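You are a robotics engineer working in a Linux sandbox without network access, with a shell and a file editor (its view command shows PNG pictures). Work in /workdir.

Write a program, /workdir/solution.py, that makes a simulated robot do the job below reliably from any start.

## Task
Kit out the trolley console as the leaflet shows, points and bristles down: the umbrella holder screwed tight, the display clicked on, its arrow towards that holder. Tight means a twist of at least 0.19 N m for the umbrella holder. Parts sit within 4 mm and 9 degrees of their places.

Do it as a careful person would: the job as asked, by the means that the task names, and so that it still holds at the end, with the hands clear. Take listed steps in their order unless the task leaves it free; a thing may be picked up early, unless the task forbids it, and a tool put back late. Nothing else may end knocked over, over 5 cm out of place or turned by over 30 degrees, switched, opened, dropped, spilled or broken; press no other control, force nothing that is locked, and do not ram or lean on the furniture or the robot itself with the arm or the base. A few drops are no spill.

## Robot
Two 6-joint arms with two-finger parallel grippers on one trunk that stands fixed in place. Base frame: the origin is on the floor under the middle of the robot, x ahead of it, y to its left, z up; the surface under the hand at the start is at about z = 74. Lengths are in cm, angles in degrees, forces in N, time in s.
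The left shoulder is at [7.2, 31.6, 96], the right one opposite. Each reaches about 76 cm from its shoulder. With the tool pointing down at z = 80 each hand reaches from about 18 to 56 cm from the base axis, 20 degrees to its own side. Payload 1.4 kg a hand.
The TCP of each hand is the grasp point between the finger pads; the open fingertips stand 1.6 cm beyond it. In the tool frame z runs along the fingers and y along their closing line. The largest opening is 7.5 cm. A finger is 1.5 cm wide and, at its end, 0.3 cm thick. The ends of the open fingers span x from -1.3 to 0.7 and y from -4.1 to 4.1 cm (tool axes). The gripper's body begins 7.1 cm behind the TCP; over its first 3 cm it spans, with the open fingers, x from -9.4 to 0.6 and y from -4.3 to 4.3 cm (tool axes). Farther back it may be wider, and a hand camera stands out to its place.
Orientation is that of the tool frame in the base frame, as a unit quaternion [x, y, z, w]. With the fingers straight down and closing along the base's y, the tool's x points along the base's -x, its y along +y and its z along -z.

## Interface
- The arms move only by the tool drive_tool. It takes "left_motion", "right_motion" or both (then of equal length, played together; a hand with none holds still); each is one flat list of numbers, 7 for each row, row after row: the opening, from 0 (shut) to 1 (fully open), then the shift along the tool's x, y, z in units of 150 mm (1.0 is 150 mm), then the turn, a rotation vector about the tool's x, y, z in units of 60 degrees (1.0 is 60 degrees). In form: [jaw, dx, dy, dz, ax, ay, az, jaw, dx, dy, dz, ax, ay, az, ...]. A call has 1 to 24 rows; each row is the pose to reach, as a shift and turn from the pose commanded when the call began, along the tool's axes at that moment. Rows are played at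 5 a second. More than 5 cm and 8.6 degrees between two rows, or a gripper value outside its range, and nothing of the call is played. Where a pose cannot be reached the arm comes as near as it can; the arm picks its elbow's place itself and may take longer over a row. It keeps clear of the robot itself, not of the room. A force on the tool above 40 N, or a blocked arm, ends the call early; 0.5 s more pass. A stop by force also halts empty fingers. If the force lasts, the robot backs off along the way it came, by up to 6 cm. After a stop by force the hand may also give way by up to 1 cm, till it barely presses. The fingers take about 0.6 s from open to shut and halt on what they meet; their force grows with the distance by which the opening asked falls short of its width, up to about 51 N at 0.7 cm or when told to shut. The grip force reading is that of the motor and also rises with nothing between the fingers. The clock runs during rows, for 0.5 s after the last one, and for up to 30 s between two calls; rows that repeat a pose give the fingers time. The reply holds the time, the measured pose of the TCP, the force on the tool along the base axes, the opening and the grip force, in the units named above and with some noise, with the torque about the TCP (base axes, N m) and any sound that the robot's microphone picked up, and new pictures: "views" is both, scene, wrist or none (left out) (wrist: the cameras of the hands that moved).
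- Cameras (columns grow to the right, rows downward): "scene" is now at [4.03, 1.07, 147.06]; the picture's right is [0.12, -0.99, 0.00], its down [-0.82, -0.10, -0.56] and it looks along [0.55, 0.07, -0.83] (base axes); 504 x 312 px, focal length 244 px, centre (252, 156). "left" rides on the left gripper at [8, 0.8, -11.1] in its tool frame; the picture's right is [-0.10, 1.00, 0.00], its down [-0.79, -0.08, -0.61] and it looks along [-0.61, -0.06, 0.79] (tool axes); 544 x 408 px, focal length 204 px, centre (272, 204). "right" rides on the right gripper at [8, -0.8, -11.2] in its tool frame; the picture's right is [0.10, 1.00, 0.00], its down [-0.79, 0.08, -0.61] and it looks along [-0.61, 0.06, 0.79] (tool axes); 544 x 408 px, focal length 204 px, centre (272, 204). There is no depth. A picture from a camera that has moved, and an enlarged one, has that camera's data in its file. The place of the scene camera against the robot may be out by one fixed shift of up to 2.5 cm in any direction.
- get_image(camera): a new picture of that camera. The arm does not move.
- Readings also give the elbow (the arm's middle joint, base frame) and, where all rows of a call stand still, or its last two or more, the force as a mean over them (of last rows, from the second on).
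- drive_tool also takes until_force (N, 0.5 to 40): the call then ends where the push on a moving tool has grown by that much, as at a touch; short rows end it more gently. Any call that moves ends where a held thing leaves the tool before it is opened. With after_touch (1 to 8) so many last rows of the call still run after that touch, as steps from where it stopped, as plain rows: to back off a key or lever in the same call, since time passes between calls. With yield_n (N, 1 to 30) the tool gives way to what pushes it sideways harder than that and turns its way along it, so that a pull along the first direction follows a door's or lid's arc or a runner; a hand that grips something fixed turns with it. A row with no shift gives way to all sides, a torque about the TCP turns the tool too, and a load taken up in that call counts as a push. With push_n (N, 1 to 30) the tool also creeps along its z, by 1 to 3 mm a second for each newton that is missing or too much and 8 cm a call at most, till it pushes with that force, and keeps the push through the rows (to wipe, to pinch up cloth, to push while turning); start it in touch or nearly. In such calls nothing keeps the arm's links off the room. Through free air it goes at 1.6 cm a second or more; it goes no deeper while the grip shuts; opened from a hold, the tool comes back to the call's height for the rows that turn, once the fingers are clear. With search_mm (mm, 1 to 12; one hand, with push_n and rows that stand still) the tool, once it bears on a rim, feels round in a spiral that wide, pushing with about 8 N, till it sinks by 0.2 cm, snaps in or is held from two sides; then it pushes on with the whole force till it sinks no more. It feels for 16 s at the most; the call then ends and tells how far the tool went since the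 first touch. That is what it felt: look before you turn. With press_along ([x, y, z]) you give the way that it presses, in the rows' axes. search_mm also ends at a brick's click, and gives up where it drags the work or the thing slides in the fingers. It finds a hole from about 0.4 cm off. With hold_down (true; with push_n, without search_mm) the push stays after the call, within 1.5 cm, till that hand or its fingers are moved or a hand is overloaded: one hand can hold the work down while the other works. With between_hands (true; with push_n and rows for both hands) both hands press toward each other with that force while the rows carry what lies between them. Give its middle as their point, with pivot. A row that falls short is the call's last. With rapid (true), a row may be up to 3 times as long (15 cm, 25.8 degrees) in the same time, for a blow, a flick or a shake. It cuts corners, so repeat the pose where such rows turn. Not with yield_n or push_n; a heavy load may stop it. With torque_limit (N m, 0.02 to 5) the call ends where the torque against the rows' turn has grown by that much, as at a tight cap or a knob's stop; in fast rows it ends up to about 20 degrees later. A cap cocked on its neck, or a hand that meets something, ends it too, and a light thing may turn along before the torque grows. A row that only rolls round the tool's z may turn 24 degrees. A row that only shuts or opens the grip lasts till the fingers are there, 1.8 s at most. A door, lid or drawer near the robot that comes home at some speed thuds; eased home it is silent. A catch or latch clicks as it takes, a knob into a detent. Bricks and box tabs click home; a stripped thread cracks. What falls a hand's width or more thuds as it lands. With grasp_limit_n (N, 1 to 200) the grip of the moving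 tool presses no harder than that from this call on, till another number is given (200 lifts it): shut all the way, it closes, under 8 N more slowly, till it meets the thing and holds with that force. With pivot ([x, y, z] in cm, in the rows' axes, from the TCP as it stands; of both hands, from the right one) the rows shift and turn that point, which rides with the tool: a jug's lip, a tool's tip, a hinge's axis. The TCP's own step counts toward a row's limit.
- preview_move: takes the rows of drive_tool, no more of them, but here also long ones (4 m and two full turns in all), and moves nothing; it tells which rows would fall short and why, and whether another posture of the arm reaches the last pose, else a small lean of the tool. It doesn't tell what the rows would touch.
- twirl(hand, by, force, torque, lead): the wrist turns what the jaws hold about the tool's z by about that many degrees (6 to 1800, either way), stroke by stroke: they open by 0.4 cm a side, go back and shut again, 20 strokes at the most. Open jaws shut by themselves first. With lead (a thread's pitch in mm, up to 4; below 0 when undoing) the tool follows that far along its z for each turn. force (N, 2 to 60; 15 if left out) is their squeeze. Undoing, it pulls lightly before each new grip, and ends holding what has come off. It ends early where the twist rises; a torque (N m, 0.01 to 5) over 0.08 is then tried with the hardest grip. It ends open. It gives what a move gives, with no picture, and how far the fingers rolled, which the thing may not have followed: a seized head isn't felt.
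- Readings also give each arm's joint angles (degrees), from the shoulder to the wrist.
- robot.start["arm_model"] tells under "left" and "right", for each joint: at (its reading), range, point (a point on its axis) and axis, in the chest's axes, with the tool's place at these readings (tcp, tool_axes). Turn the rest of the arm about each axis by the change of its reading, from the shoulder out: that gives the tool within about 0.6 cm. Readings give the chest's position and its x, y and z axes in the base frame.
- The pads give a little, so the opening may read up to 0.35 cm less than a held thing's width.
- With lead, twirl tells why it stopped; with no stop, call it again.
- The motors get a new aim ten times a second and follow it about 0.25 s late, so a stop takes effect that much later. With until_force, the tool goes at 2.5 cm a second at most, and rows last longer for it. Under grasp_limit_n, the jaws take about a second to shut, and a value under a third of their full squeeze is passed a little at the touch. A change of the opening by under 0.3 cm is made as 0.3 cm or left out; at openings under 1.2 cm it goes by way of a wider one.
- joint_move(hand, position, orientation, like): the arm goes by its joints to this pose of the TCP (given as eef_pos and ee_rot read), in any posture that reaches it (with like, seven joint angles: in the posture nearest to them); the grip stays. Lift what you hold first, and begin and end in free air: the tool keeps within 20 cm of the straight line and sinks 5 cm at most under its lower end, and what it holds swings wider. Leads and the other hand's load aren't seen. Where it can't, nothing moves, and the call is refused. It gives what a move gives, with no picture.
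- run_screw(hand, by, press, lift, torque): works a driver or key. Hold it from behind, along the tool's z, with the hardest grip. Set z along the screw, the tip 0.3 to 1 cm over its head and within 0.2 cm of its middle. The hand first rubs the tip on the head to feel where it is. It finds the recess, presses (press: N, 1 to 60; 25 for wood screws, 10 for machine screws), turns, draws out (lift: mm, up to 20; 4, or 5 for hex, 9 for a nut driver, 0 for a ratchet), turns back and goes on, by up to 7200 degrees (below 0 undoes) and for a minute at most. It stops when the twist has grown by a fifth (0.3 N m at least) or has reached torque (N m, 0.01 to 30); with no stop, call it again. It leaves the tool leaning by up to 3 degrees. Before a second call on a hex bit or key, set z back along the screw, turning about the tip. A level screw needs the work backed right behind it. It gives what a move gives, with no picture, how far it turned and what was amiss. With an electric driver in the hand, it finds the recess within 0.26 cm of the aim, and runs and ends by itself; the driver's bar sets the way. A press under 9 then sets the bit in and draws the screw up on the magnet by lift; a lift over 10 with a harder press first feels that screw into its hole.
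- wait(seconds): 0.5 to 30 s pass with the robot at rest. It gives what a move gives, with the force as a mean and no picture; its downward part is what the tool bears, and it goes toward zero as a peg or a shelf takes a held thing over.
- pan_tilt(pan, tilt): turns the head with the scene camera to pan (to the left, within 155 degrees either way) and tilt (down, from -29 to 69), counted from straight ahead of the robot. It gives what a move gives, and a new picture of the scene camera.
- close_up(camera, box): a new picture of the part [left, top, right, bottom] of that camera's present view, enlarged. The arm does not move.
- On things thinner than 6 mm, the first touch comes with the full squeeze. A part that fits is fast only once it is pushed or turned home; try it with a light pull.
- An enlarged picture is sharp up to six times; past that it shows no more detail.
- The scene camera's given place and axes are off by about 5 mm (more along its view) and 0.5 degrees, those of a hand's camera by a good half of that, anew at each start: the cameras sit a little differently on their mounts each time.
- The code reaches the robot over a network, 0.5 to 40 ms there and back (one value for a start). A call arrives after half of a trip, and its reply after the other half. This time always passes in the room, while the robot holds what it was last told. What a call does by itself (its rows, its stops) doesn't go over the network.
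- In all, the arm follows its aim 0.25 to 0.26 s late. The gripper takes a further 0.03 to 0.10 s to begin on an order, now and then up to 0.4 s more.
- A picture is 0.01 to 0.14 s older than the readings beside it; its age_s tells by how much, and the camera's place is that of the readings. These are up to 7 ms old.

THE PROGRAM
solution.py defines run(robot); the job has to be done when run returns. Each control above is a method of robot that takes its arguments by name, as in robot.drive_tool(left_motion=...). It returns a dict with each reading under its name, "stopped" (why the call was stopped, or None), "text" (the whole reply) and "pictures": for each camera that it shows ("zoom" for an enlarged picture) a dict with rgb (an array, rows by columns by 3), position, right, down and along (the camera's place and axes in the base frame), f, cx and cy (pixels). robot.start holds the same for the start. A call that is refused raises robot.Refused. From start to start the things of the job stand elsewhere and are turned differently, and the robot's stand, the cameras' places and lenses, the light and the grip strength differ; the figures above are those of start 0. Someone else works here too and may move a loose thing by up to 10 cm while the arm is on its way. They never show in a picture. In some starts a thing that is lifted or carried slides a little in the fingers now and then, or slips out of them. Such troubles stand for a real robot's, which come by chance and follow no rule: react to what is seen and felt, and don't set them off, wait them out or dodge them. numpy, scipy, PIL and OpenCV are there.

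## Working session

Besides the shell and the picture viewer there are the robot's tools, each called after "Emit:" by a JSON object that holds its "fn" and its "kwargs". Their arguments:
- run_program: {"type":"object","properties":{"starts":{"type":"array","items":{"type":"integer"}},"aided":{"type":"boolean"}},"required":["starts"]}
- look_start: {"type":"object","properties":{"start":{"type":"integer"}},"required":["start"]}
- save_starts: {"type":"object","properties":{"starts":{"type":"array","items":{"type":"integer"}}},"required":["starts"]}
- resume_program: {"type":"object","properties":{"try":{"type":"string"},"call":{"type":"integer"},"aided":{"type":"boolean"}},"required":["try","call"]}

Start 0 reads:
clock: 0.0
left_eef_pos: [18.27, 52.82, 97.03]
left_ee_rot: [-0.001, 1.0, 0.005, -0.002]
left_force: [0.1, -0.6, -0.3]
left_moment: [-0.02, -0.02, 0.0]
left_gripper_width: 7.5
left_grasp_force: 0.0
left_joint angles: [-53.6, 2.0, 0.0, 104.8, 72.8, 90.5, -53.4]
left_elbow: [7.71, 32.3, 122.4]
right_eef_pos: [27.27, -1.88, 99.81]
right_ee_rot: [-0.001, 1.0, 0.0, 0.002]
right_force: [-0.2, -0.1, -0.4]
right_moment: [0.01, -0.01, 0.01]
right_gripper_width: 7.5
right_grasp_force: 0.0
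right_joint angles: [47.7, 24.9, 0.0, 69.9, 85.0, 90.1, 47.5]
right_elbow: [14.82, -20.31, 119.9]
chest position: [0.01, 0.0, 95.99]
chest axes: [[1.0, -0.0004, 0.0], [0.0004, 1.0, 0.0], [0.0, 0.0, 1.0]]
head pan, tilt: [7.1, 56.0]
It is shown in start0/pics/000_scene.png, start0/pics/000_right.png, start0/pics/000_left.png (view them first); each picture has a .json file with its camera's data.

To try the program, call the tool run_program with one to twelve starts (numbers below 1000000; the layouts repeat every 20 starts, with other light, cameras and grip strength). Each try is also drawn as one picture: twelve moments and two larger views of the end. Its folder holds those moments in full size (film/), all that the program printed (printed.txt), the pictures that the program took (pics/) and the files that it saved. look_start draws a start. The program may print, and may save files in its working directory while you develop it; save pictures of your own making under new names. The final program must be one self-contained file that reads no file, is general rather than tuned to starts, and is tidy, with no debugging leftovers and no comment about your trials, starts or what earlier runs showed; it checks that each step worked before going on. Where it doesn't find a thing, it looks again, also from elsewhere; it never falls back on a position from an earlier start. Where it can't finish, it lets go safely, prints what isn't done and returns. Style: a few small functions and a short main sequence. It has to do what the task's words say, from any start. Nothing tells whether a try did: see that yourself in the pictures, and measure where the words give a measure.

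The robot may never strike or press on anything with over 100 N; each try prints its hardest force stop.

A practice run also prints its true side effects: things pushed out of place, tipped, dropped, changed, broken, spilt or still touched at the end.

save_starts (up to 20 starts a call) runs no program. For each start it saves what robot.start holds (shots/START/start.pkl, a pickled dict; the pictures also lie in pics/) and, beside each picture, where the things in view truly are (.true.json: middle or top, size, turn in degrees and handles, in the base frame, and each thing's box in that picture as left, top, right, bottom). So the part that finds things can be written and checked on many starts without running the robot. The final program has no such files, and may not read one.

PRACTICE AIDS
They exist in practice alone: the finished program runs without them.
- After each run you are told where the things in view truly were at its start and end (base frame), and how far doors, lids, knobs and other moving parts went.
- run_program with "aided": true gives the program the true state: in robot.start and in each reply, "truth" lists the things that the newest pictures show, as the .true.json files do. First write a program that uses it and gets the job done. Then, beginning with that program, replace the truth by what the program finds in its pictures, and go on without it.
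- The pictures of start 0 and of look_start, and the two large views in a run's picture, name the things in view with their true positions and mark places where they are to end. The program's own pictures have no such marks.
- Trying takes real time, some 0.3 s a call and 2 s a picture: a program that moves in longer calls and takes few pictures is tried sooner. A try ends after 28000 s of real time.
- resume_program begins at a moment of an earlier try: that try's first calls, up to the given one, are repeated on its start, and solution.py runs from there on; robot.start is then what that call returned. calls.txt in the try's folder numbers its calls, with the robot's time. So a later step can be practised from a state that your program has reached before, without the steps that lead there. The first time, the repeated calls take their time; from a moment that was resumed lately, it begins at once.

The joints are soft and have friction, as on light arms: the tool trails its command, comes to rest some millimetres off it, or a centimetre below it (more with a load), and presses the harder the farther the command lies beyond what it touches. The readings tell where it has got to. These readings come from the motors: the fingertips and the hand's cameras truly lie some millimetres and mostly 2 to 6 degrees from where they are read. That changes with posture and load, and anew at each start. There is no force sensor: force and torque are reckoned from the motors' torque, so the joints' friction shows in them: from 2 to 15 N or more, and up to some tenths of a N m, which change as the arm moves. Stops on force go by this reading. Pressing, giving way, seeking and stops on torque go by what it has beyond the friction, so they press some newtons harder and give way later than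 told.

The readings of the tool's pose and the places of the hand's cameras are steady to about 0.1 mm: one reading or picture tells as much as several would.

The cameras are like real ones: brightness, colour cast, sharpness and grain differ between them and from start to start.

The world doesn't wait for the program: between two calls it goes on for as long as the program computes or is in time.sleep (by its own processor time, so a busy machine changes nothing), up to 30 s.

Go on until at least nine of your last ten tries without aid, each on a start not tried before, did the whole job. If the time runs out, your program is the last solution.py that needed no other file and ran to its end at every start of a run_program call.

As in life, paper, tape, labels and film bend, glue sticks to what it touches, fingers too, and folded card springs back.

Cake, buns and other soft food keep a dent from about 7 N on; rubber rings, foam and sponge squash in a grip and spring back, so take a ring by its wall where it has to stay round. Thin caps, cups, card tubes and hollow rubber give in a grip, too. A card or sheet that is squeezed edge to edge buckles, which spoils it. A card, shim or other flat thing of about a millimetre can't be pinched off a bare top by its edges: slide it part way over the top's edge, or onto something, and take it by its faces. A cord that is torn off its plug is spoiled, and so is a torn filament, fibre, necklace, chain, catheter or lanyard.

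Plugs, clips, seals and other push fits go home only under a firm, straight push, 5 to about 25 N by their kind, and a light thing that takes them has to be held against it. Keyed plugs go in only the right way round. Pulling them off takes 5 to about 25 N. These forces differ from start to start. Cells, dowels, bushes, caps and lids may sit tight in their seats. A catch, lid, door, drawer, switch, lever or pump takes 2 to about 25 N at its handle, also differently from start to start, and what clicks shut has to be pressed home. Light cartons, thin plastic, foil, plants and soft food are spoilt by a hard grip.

```bash
cd /workdir; ls -laR . | head -50; cat start0/pics/*.json; nproc; python3 -c "import numpy, scipy, cv2, sys; print(sys.version, numpy.__version__, scipy.__version__, cv2.__version__)"
```

```text
.:
total 16
drwxr-xr-x  4 agent agent 4096 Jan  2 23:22 .
drwxr-xr-x 22 root  root  4096 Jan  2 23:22 ..
drwxr-xr-x  2 agent agent 4096 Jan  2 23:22 pics
drwxr-xr-x  3 agent agent 4096 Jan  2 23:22 start0

./pics:
total 8
drwxr-xr-x 2 agent agent 4096 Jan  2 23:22 .
drwxr-xr-x 4 agent agent 4096 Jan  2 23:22 ..

./start0:
total 12
drwxr-xr-x 3 agent agent 4096 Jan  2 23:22 .
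drwxr-xr-x 4 agent agent 4096 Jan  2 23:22 ..
drwxr-xr-x 2 agent agent 4096 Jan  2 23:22 pics

./start0/pics:
total 832
drwxr-xr-x 2 agent agent   4096 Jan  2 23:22 .
drwxr-xr-x 3 agent agent   4096 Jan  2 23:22 ..
-rw-r--r-- 1 agent agent    197 Jan  1  1970 000_left.json
-rw-r--r-- 1 agent agent 300237 Jan  1  1970 000_left.png
-rw-r--r-- 1 agent agent    193 Jan  1  1970 000_right.json
-rw-r--r-- 1 agent agent 303285 Jan  1  1970 000_right.png
-rw-r--r-- 1 agent agent    192 Jan  1  1970 000_scene.json
-rw-r--r-- 1 agent agent 218569 Jan  1  1970 000_scene.png
{"position": [10.16, 53.56, 108.26], "right": [0.0938, 0.9955, 0.0089], "down": [0.7895, -0.0798, 0.6086], "along": [0.6066, -0.0501, -0.7934], "f": 204.4, "cx": 272.0, "cy": 204.0, "age_s": 0.016}{"position": [19.28, -2.73, 110.97], "right": [-0.1, 0.995, -0.0007], "down": [0.7847, 0.0792, 0.6148], "along": [0.6119, 0.0608, -0.7886], "f": 204.4, "cx": 272.0, "cy": 204.0, "age_s": 0.016}{"position": [4.03, 1.07, 147.06], "right": [0.1234, -0.9924, 0.0], "down": [-0.8228, -0.1023, -0.559], "along": [0.5548, 0.069, -0.8291], "f": 244.5, "cx": 252.0, "cy": 156.0, "age_s": 0.031}2
3.13.15 (main, Aug  5 2026, 12:25:43) [GCC 15.3.0] 2.3.5 1.16.1 4.12.0
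```

View /workdir/start0/pics/000_scene.png

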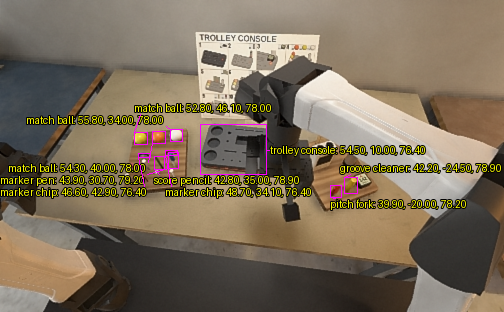

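View /workdir/start0/pics/000_right.png

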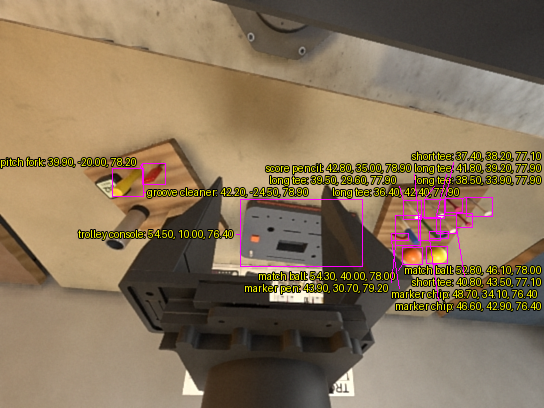

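View /workdir/start0/pics/000_left.png

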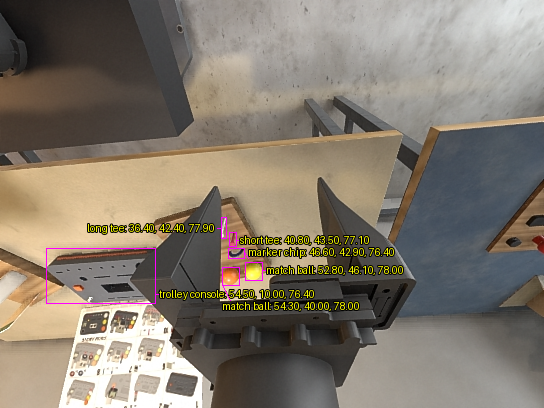

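Emit:
{"fn": "save_starts", "kwargs": {"starts": [0,1,2,3,4,5,6,7,8,9,10,11,12,13,14,15,16,17,18,19]}}

```text
shots/0: start.pkl, pics/000_scene.true.json, pics/000_right.true.json, pics/000_left.true.json
shots/1: start.pkl, pics/000_scene.true.json, pics/000_right.true.json, pics/000_left.true.json
shots/2: start.pkl, pics/000_scene.true.json, pics/000_right.true.json, pics/000_left.true.json
shots/3: start.pkl, pics/000_scene.true.json, pics/000_right.true.json, pics/000_left.true.json
shots/4: start.pkl, pics/000_scene.true.json, pics/000_right.true.json, pics/000_left.true.json
shots/5: start.pkl, pics/000_scene.true.json, pics/000_right.true.json, pics/000_left.true.json
shots/6: start.pkl, pics/000_scene.true.json, pics/000_right.true.json, pics/000_left.true.json
shots/7: start.pkl, pics/000_scene.true.json, pics/000_right.true.json, pics/000_left.true.json
shots/8: start.pkl, pics/000_scene.true.json, pics/000_right.true.json, pics/000_left.true.json
shots/9: start.pkl, pics/000_scene.true.json, pics/000_right.true.json, pics/000_left.true.json
shots/10: start.pkl, pics/000_scene.true.json, pics/000_right.true.json, pics/000_left.true.json
shots/11: start.pkl, pics/000_scene.true.json, pics/000_right.true.json, pics/000_left.true.json
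shots/12: start.pkl, pics/000_scene.true.json, pics/000_right.true.json, pics/000_left.true.json
shots/13: start.pkl, pics/000_scene.true.json, pics/000_right.true.json, pics/000_left.true.json
shots/14: start.pkl, pics/000_scene.true.json, pics/000_right.true.json, pics/000_left.true.json
shots/15: start.pkl, pics/000_scene.true.json, pics/000_right.true.json, pics/000_left.true.json
shots/16: start.pkl, pics/000_scene.true.json, pics/000_right.true.json, pics/000_left.true.json
shots/17: start.pkl, pics/000_scene.true.json, pics/000_right.true.json, pics/000_left.true.json
shots/18: start.pkl, pics/000_scene.true.json, pics/000_right.true.json, pics/000_left.true.json
shots/19: start.pkl, pics/000_scene.true.json, pics/000_right.true.json, pics/000_left.true.json
```

```bash
cd /workdir; ls shots/0/pics; for c in scene right left; do cat shots/0/pics/000_$c.true.json; echo; done; python3 -c "
import pickle
s=pickle.load(open('shots/0/start.pkl','rb'))
for k,v in s.items():
    if k=='pictures':
        for c,p in v.items(): print(c,{a:(b if a!='rgb' else b.shape) for a,b in p.items()})
    else: print(repr(k),repr(v))
"
```

```text
000_left.json
000_left.png
000_left.true.json
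000_right.json
000_right.png
000_right.true.json
000_scene.json
000_scene.png
000_scene.true.json
{"time_s": 0.0, "things": [{"name": "trolley console", "centre": [54.5, 10.0, 76.4], "size": [27.0, 17.6, 4.9], "yaw": -90.0, "tilt": 0, "foot_top_z": [74.0, 78.9], "box": [200, 124, 266, 174]}, {"name": "match ball", "centre": [55.8, 34.0, 78.0], "size": [4.3, 4.3, 4.3], "yaw": -166.0, "tilt": 20, "foot_top_z": [75.3, 80.7], "box": [170, 129, 182, 141]}, {"name": "match ball", "centre": [52.8, 46.1, 78.0], "size": [4.3, 4.3, 4.3], "yaw": -116.0, "tilt": 36, "foot_top_z": [74.5, 81.5], "box": [134, 132, 147, 144]}, {"name": "match ball", "centre": [54.3, 40.0, 78.0], "size": [4.3, 4.3, 4.3], "yaw": -66.0, "tilt": 62, "foot_top_z": [74.5, 81.5], "box": [152, 131, 165, 143]}, {"name": "long tee", "centre": [36.4, 42.4, 77.9], "size": [1.1, 1.1, 7.0], "yaw": -76.0, "tilt": 0, "foot_top_z": [74.4, 81.4]}, {"name": "long tee", "centre": [38.5, 33.9, 77.9], "size": [1.1, 1.1, 7.0], "yaw": -76.0, "tilt": 0, "foot_top_z": [74.4, 81.4]}, {"name": "long tee", "centre": [39.5, 29.6, 77.9], "size": [1.1, 1.1, 7.0], "yaw": -76.0, "tilt": 0, "foot_top_z": [74.4, 81.4]}, {"name": "long tee", "centre": [41.8, 39.2, 77.9], "size": [1.1, 1.1, 7.0], "yaw": -76.0, "tilt": 0, "foot_top_z": [74.4, 81.4]}, {"name": "short tee", "centre": [37.4, 38.2, 77.1], "size": [1.1, 1.1, 5.4], "yaw": -76.0, "tilt": 0, "foot_top_z": [74.4, 79.8]}, {"name": "short tee", "centre": [40.8, 43.5, 77.1], "size": [1.1, 1.1, 5.4], "yaw": -76.0, "tilt": 0, "foot_top_z": [74.4, 79.8]}, {"name": "score pencil", "centre": [42.8, 35.0, 78.9], "size": [0.7, 0.7, 8.9], "yaw": -76.0, "tilt": 2, "foot_top_z": [74.4, 83.3], "box": [154, 156, 164, 169]}, {"name": "marker pen", "centre": [43.9, 30.7, 79.2], "size": [1.4, 1.4, 9.6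], "yaw": -76.0, "tilt": 0, "foot_top_z": [74.4, 84.0], "box": [168, 152, 178, 168]}, {"name": "marker chip", "centre": [48.7, 34.1, 76.4], "size": [4.0, 4.0, 0.3], "yaw": -76.0, "tilt": 90, "foot_top_z": [74.3, 78.5], "box": [165, 150, 177, 155]}, {"name": "marker chip", "centre": [46.6, 42.9, 76.4], "size": [4.0, 4.0, 0.3], "yaw": -76.0, "tilt": 90, "foot_top_z": [74.3, 78.5], "box": [138, 153, 150, 157]}, {"name": "pitch fork", "centre": [39.9, -20.0, 78.2], "size": [2.2, 0.9, 7.6], "yaw": -62.0, "tilt": 1, "foot_top_z": [74.4, 82.0], "box": [330, 185, 341, 197]}, {"name": "groove cleaner", "centre": [42.2, -24.5, 78.9], "size": [1.8, 1.8, 9.1], "yaw": -62.0, "tilt": 0, "foot_top_z": [74.4, 83.5], "box": [344, 177, 357, 193]}]}
{"time_s": 0.0, "things": [{"name": "trolley console", "centre": [54.5, 10.0, 76.4], "size": [27.0, 17.6, 4.9], "yaw": -90.0, "tilt": 0, "foot_top_z": [74.0, 78.9], "box": [240, 199, 362, 266]}, {"name": "match ball", "centre": [55.8, 34.0, 78.0], "size": [4.3, 4.3, 4.3], "yaw": -166.0, "tilt": 20, "foot_top_z": [75.3, 80.7]}, {"name": "match ball", "centre": [52.8, 46.1, 78.0], "size": [4.3, 4.3, 4.3], "yaw": -116.0, "tilt": 36, "foot_top_z": [74.5, 81.5], "box": [426, 246, 447, 263]}, {"name": "match ball", "centre": [54.3, 40.0, 78.0], "size": [4.3, 4.3, 4.3], "yaw": -66.0, "tilt": 62, "foot_top_z": [74.5, 81.5], "box": [402, 247, 422, 264]}, {"name": "long tee", "centre": [36.4, 42.4, 77.9], "size": [1.1, 1.1, 7.0], "yaw": -76.0, "tilt": 0, "foot_top_z": [74.4, 81.4], "box": [466, 197, 492, 216]}, {"name": "long tee", "centre": [38.5, 33.9, 77.9], "size": [1.1, 1.1, 7.0], "yaw": -76.0, "tilt": 0, "foot_top_z": [74.4, 81.4], "box": [424, 199, 444, 218]}, {"name": "long tee", "centre": [39.5, 29.6, 77.9], "size": [1.1, 1.1, 7.0], "yaw": -76.0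, "tilt": 0, "foot_top_z": [74.4, 81.4], "box": [403, 200, 421, 219]}, {"name": "long tee", "centre": [41.8, 39.2, 77.9], "size": [1.1, 1.1, 7.0], "yaw": -76.0, "tilt": 0, "foot_top_z": [74.4, 81.4], "box": [436, 215, 456, 233]}, {"name": "short tee", "centre": [37.4, 38.2, 77.1], "size": [1.1, 1.1, 5.4], "yaw": -76.0, "tilt": 0, "foot_top_z": [74.4, 79.8], "box": [445, 198, 462, 212]}, {"name": "short tee", "centre": [40.8, 43.5, 77.1], "size": [1.1, 1.1, 5.4], "yaw": -76.0, "tilt": 0, "foot_top_z": [74.4, 79.8], "box": [456, 213, 472, 227]}, {"name": "score pencil", "centre": [42.8, 35.0, 78.9], "size": [0.7, 0.7, 8.9], "yaw": -76.0, "tilt": 2, "foot_top_z": [74.4, 83.3], "box": [418, 217, 440, 240]}, {"name": "marker pen", "centre": [43.9, 30.7, 79.2], "size": [1.4, 1.4, 9.6], "yaw": -76.0, "tilt": 0, "foot_top_z": [74.4, 84.0], "box": [395, 215, 420, 245]}, {"name": "marker chip", "centre": [48.7, 34.1, 76.4], "size": [4.0, 4.0, 0.3], "yaw": -76.0, "tilt": 90, "foot_top_z": [74.3, 78.5], "box": [391, 233, 408, 240]}, {"name": "marker chip", "centre": [46.6, 42.9, 76.4], "size": [4.0, 4.0, 0.3], "yaw": -76.0, "tilt": 90, "foot_top_z": [74.3, 78.5], "box": [429, 231, 448, 238]}, {"name": "pitch fork", "centre": [39.9, -20.0, 78.2], "size": [2.2, 0.9, 7.6], "yaw": -62.0, "tilt": 1, "foot_top_z": [74.4, 82.0], "box": [142, 163, 165, 184]}, {"name": "groove cleaner", "centre": [42.2, -24.5, 78.9], "size": [1.8, 1.8, 9.1], "yaw": -62.0, "tilt": 0, "foot_top_z": [74.4, 83.5], "box": [112, 168, 143, 196]}]}
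{"time_s": 0.0, "things": [{"name": "trolley console", "centre": [54.5, 10.0, 76.4], "size": [27.0, 17.6, 4.9], "yaw": -90.0, "tilt": 0, "foot_top_z": [74.0, 78.9], "box": [46, 248, 155, 303]}, {"name": "match ball", "centre": [55.8, 34.0, 78.0], "size": [4.3, 4.3, 4.3], "yaw": -166.0, "tilt": 20, "foot_top_z": [75.3, 80.7]}, {"name": "match ball", "centre": [52.8, 46.1, 78.0], "size": [4.3, 4.3, 4.3], "yaw": -116.0, "tilt": 36, "foot_top_z": [74.5, 81.5], "box": [245, 262, 262, 280]}, {"name": "match ball", "centre": [54.3, 40.0, 78.0], "size": [4.3, 4.3, 4.3], "yaw": -66.0, "tilt": 62, "foot_top_z": [74.5, 81.5], "box": [222, 267, 239, 285]}, {"name": "long tee", "centre": [36.4, 42.4, 77.9], "size": [1.1, 1.1, 7.0], "yaw": -76.0, "tilt": 0, "foot_top_z": [74.4, 81.4], "box": [221, 217, 226, 238]}, {"name": "long tee", "centre": [38.5, 33.9, 77.9], "size": [1.1, 1.1, 7.0], "yaw": -76.0, "tilt": 0, "foot_top_z": [74.4, 81.4]}, {"name": "long tee", "centre": [39.5, 29.6, 77.9], "size": [1.1, 1.1, 7.0], "yaw": -76.0, "tilt": 0, "foot_top_z": [74.4, 81.4]}, {"name": "long tee", "centre": [41.8, 39.2, 77.9], "size": [1.1, 1.1, 7.0], "yaw": -76.0, "tilt": 0, "foot_top_z": [74.4, 81.4]}, {"name": "short tee", "centre": [37.4, 38.2, 77.1], "size": [1.1, 1.1, 5.4], "yaw": -76.0, "tilt": 0, "foot_top_z": [74.4, 79.8]}, {"name": "short tee", "centre": [40.8, 43.5, 77.1], "size": [1.1, 1.1, 5.4], "yaw": -76.0, "tilt": 0, "foot_top_z": [74.4, 79.8], "box": [229, 232, 236, 246]}, {"name": "score pencil", "centre": [42.8, 35.0, 78.9], "size": [0.7, 0.7, 8.9], "yaw": -76.0, "tilt": 2, "foot_top_z": [74.4, 83.3]}, {"name": "marker pen", "centre": [43.9, 30.7, 79.2], "size": [1.4, 1.4, 9.6], "yaw": -76.0, "tilt": 0, "foot_top_z": [74.4, 84.0]}, {"name": "marker chip", "centre": [48.7, 34.1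, 76.4], "size": [4.0, 4.0, 0.3], "yaw": -76.0, "tilt": 90, "foot_top_z": [74.3, 78.5]}, {"name": "marker chip", "centre": [46.6, 42.9, 76.4], "size": [4.0, 4.0, 0.3], "yaw": -76.0, "tilt": 90, "foot_top_z": [74.3, 78.5], "box": [228, 248, 244, 258]}, {"name": "pitch fork", "centre": [39.9, -20.0, 78.2], "size": [2.2, 0.9, 7.6], "yaw": -62.0, "tilt": 1, "foot_top_z": [74.4, 82.0]}, {"name": "groove cleaner", "centre": [42.2, -24.5, 78.9], "size": [1.8, 1.8, 9.1], "yaw": -62.0, "tilt": 0, "foot_top_z": [74.4, 83.5]}]}
'stopped' None
'text' 'clock: 0.0\nleft_eef_pos: [18.27, 52.82, 97.03]\nleft_ee_rot: [-0.001, 1.0, 0.005, -0.002]\nleft_force: [0.1, -0.6, -0.3]\nleft_moment: [-0.02, -0.02, 0.0]\nleft_gripper_width: 7.5\nleft_grasp_force: 0.0\nleft_joint angles: [-53.6, 2.0, 0.0, 104.8, 72.8, 90.5, -53.4]\nleft_elbow: [7.71, 32.3, 122.4]\nright_eef_pos: [27.27, -1.88, 99.81]\nright_ee_rot: [-0.001, 1.0, 0.0, 0.002]\nright_force: [-0.2, -0.1, -0.4]\nright_moment: [0.01, -0.01, 0.01]\nright_gripper_width: 7.5\nright_grasp_force: 0.0\nright_joint angles: [47.7, 24.9, 0.0, 69.9, 85.0, 90.1, 47.5]\nright_elbow: [14.82, -20.31, 119.9]\nchest position: [0.01, 0.0, 95.99]\nchest axes: [[1.0, -0.0004, 0.0], [0.0004, 1.0, 0.0], [0.0, 0.0, 1.0]]\nhead pan, tilt: [7.1, 56.0]'
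'clock' 0.0
'left_eef_pos' [18.27, 52.82, 97.03]
'left_ee_rot' [-0.001, 1.0, 0.005, -0.002]
'left_force' [0.1, -0.6, -0.3]
'left_moment' [-0.02, -0.02, 0.0]
'left_gripper_width' 7.5
'left_grasp_force' 0.0
'left_joint angles' [-53.6, 2.0, 0.0, 104.8, 72.8, 90.5, -53.4]
'left_elbow' [7.71, 32.3, 122.4]
'right_eef_pos' [27.27, -1.88, 99.81]
'right_ee_rot' [-0.001, 1.0, 0.0, 0.002]
'right_force' [-0.2, -0.1, -0.4]
'right_moment' [0.01, -0.01, 0.01]
'right_gripper_width' 7.5
'right_grasp_force' 0.0
'right_joint angles' [47.7, 24.9, 0.0, 69.9, 85.0, 90.1, 47.5]
'right_elbow' [14.82, -20.31, 119.9]
'chest position' [0.01, 0.0, 95.99]
'chest axes' [[1.0, -0.0004, 0.0], [0.0004, 1.0, 0.0], [0.0, 0.0, 1.0]]
'head pan, tilt' [7.1, 56.0]
scene {'position': array([  4.03,   1.07, 147.06]), 'right': array([ 0.1234, -0.9924,  0.    ]), 'down': array([-0.8228, -0.1023, -0.559 ]), 'along': array([ 0.5548,  0.069 , -0.8291]), 'f': 244.5, 'cx': 252.0, 'cy': 156.0, 'age_s': 0.031, 'rgb': (312, 504, 3)}
right {'position': array([ 19.28,  -2.73, 110.97]), 'right': array([-1.00e-01,  9.95e-01, -7.00e-04]), 'down': array([0.7847, 0.0792, 0.6148]), 'along': array([ 0.6119,  0.0608, -0.7886]), 'f': 204.4, 'cx': 272.0, 'cy': 204.0, 'age_s': 0.016, 'rgb': (408, 544, 3)}
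left {'position': array([ 10.16,  53.56, 108.26]), 'right': array([0.0938, 0.9955, 0.0089]), 'down': array([ 0.7895, -0.0798,  0.6086]), 'along': array([ 0.6066, -0.0501, -0.7934]), 'f': 204.4, 'cx': 272.0, 'cy': 204.0, 'age_s': 0.016, 'rgb': (408, 544, 3)}
'arm_model' {'left': {'at': [-53.6, 1.97, 0.0, 104.84, 72.83, 90.49, -53.44], 'range': [[-148.0, 173.0], [-88.0, 118.0], [0.0, 0.0], [2.0, 175.0], [-88.0, 88.0], [2.0, 178.0], [-118.0, 118.0]], 'point': [[6.0, 30.0, -4.09], [7.19, 31.61, 0.0], [7.19, 31.61, 0.0], [7.73, 32.34, 26.38], [22.67, 52.61, 25.04], [25.04, 55.83, 17.67], [22.69, 52.69, 14.11]], 'axis': [[0.0, 0.0, -1.0], [-0.8049, 0.5934, 0.0], [0.0, 0.0, 0.0], [-0.8049, 0.5934, 0.0], [-0.8049, 0.5934, 0.0], [0.5934, 0.8049, 0.0062], [0.0032, -0.01, 0.9999]], 'slides': [False, False, False, False, False, False, False], 'tcp': [18.25, 52.81, 1.03], 'tool_axes': [[-1.0, -0.003, 0.0032], [-0.0029, 0.9999, 0.01], [-0.0032, 0.01, -0.9999]]}, 'right': {'at': [47.65, 24.9, 0.0, 69.91, 85.02, 90.13, 47.54], 'range': [[-148.0, 173.0], [-88.0, 118.0], [0.0, 0.0], [2.0, 175.0], [-88.0, 88.0], [2.0, 178.0], [-118.0, 118.0]], 'point': [[6.0, -30.0, -4.09], [7.35, -28.52, 0.0], [7.35, -28.52, 0.0], [14.83, -20.3, 23.95], [31.62, -1.89, 27.87], [34.29, 1.05, 20.48], [31.65, -1.87, 16.94]], 'axis': [[0.0, 0.0, 1.0], [-0.7391, 0.6736, 0.0], [0.0, 0.0, 0.0], [-0.7391, 0.6736, 0.0], [-0.7391, 0.6736, 0.0], [-0.6736, -0.7391, -0.0029], [0.0036, 0.0006, -1.0]], 'slides': [False, False, False, False, False, False, False], 'tcp': [27.29, -1.87, 3.82], 'tool_axes': [[-1.0, -0.002, -0.0036], [-0.002, 1.0, 0.0006], [0.0036, 0.0006, -1.0]]}}
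```

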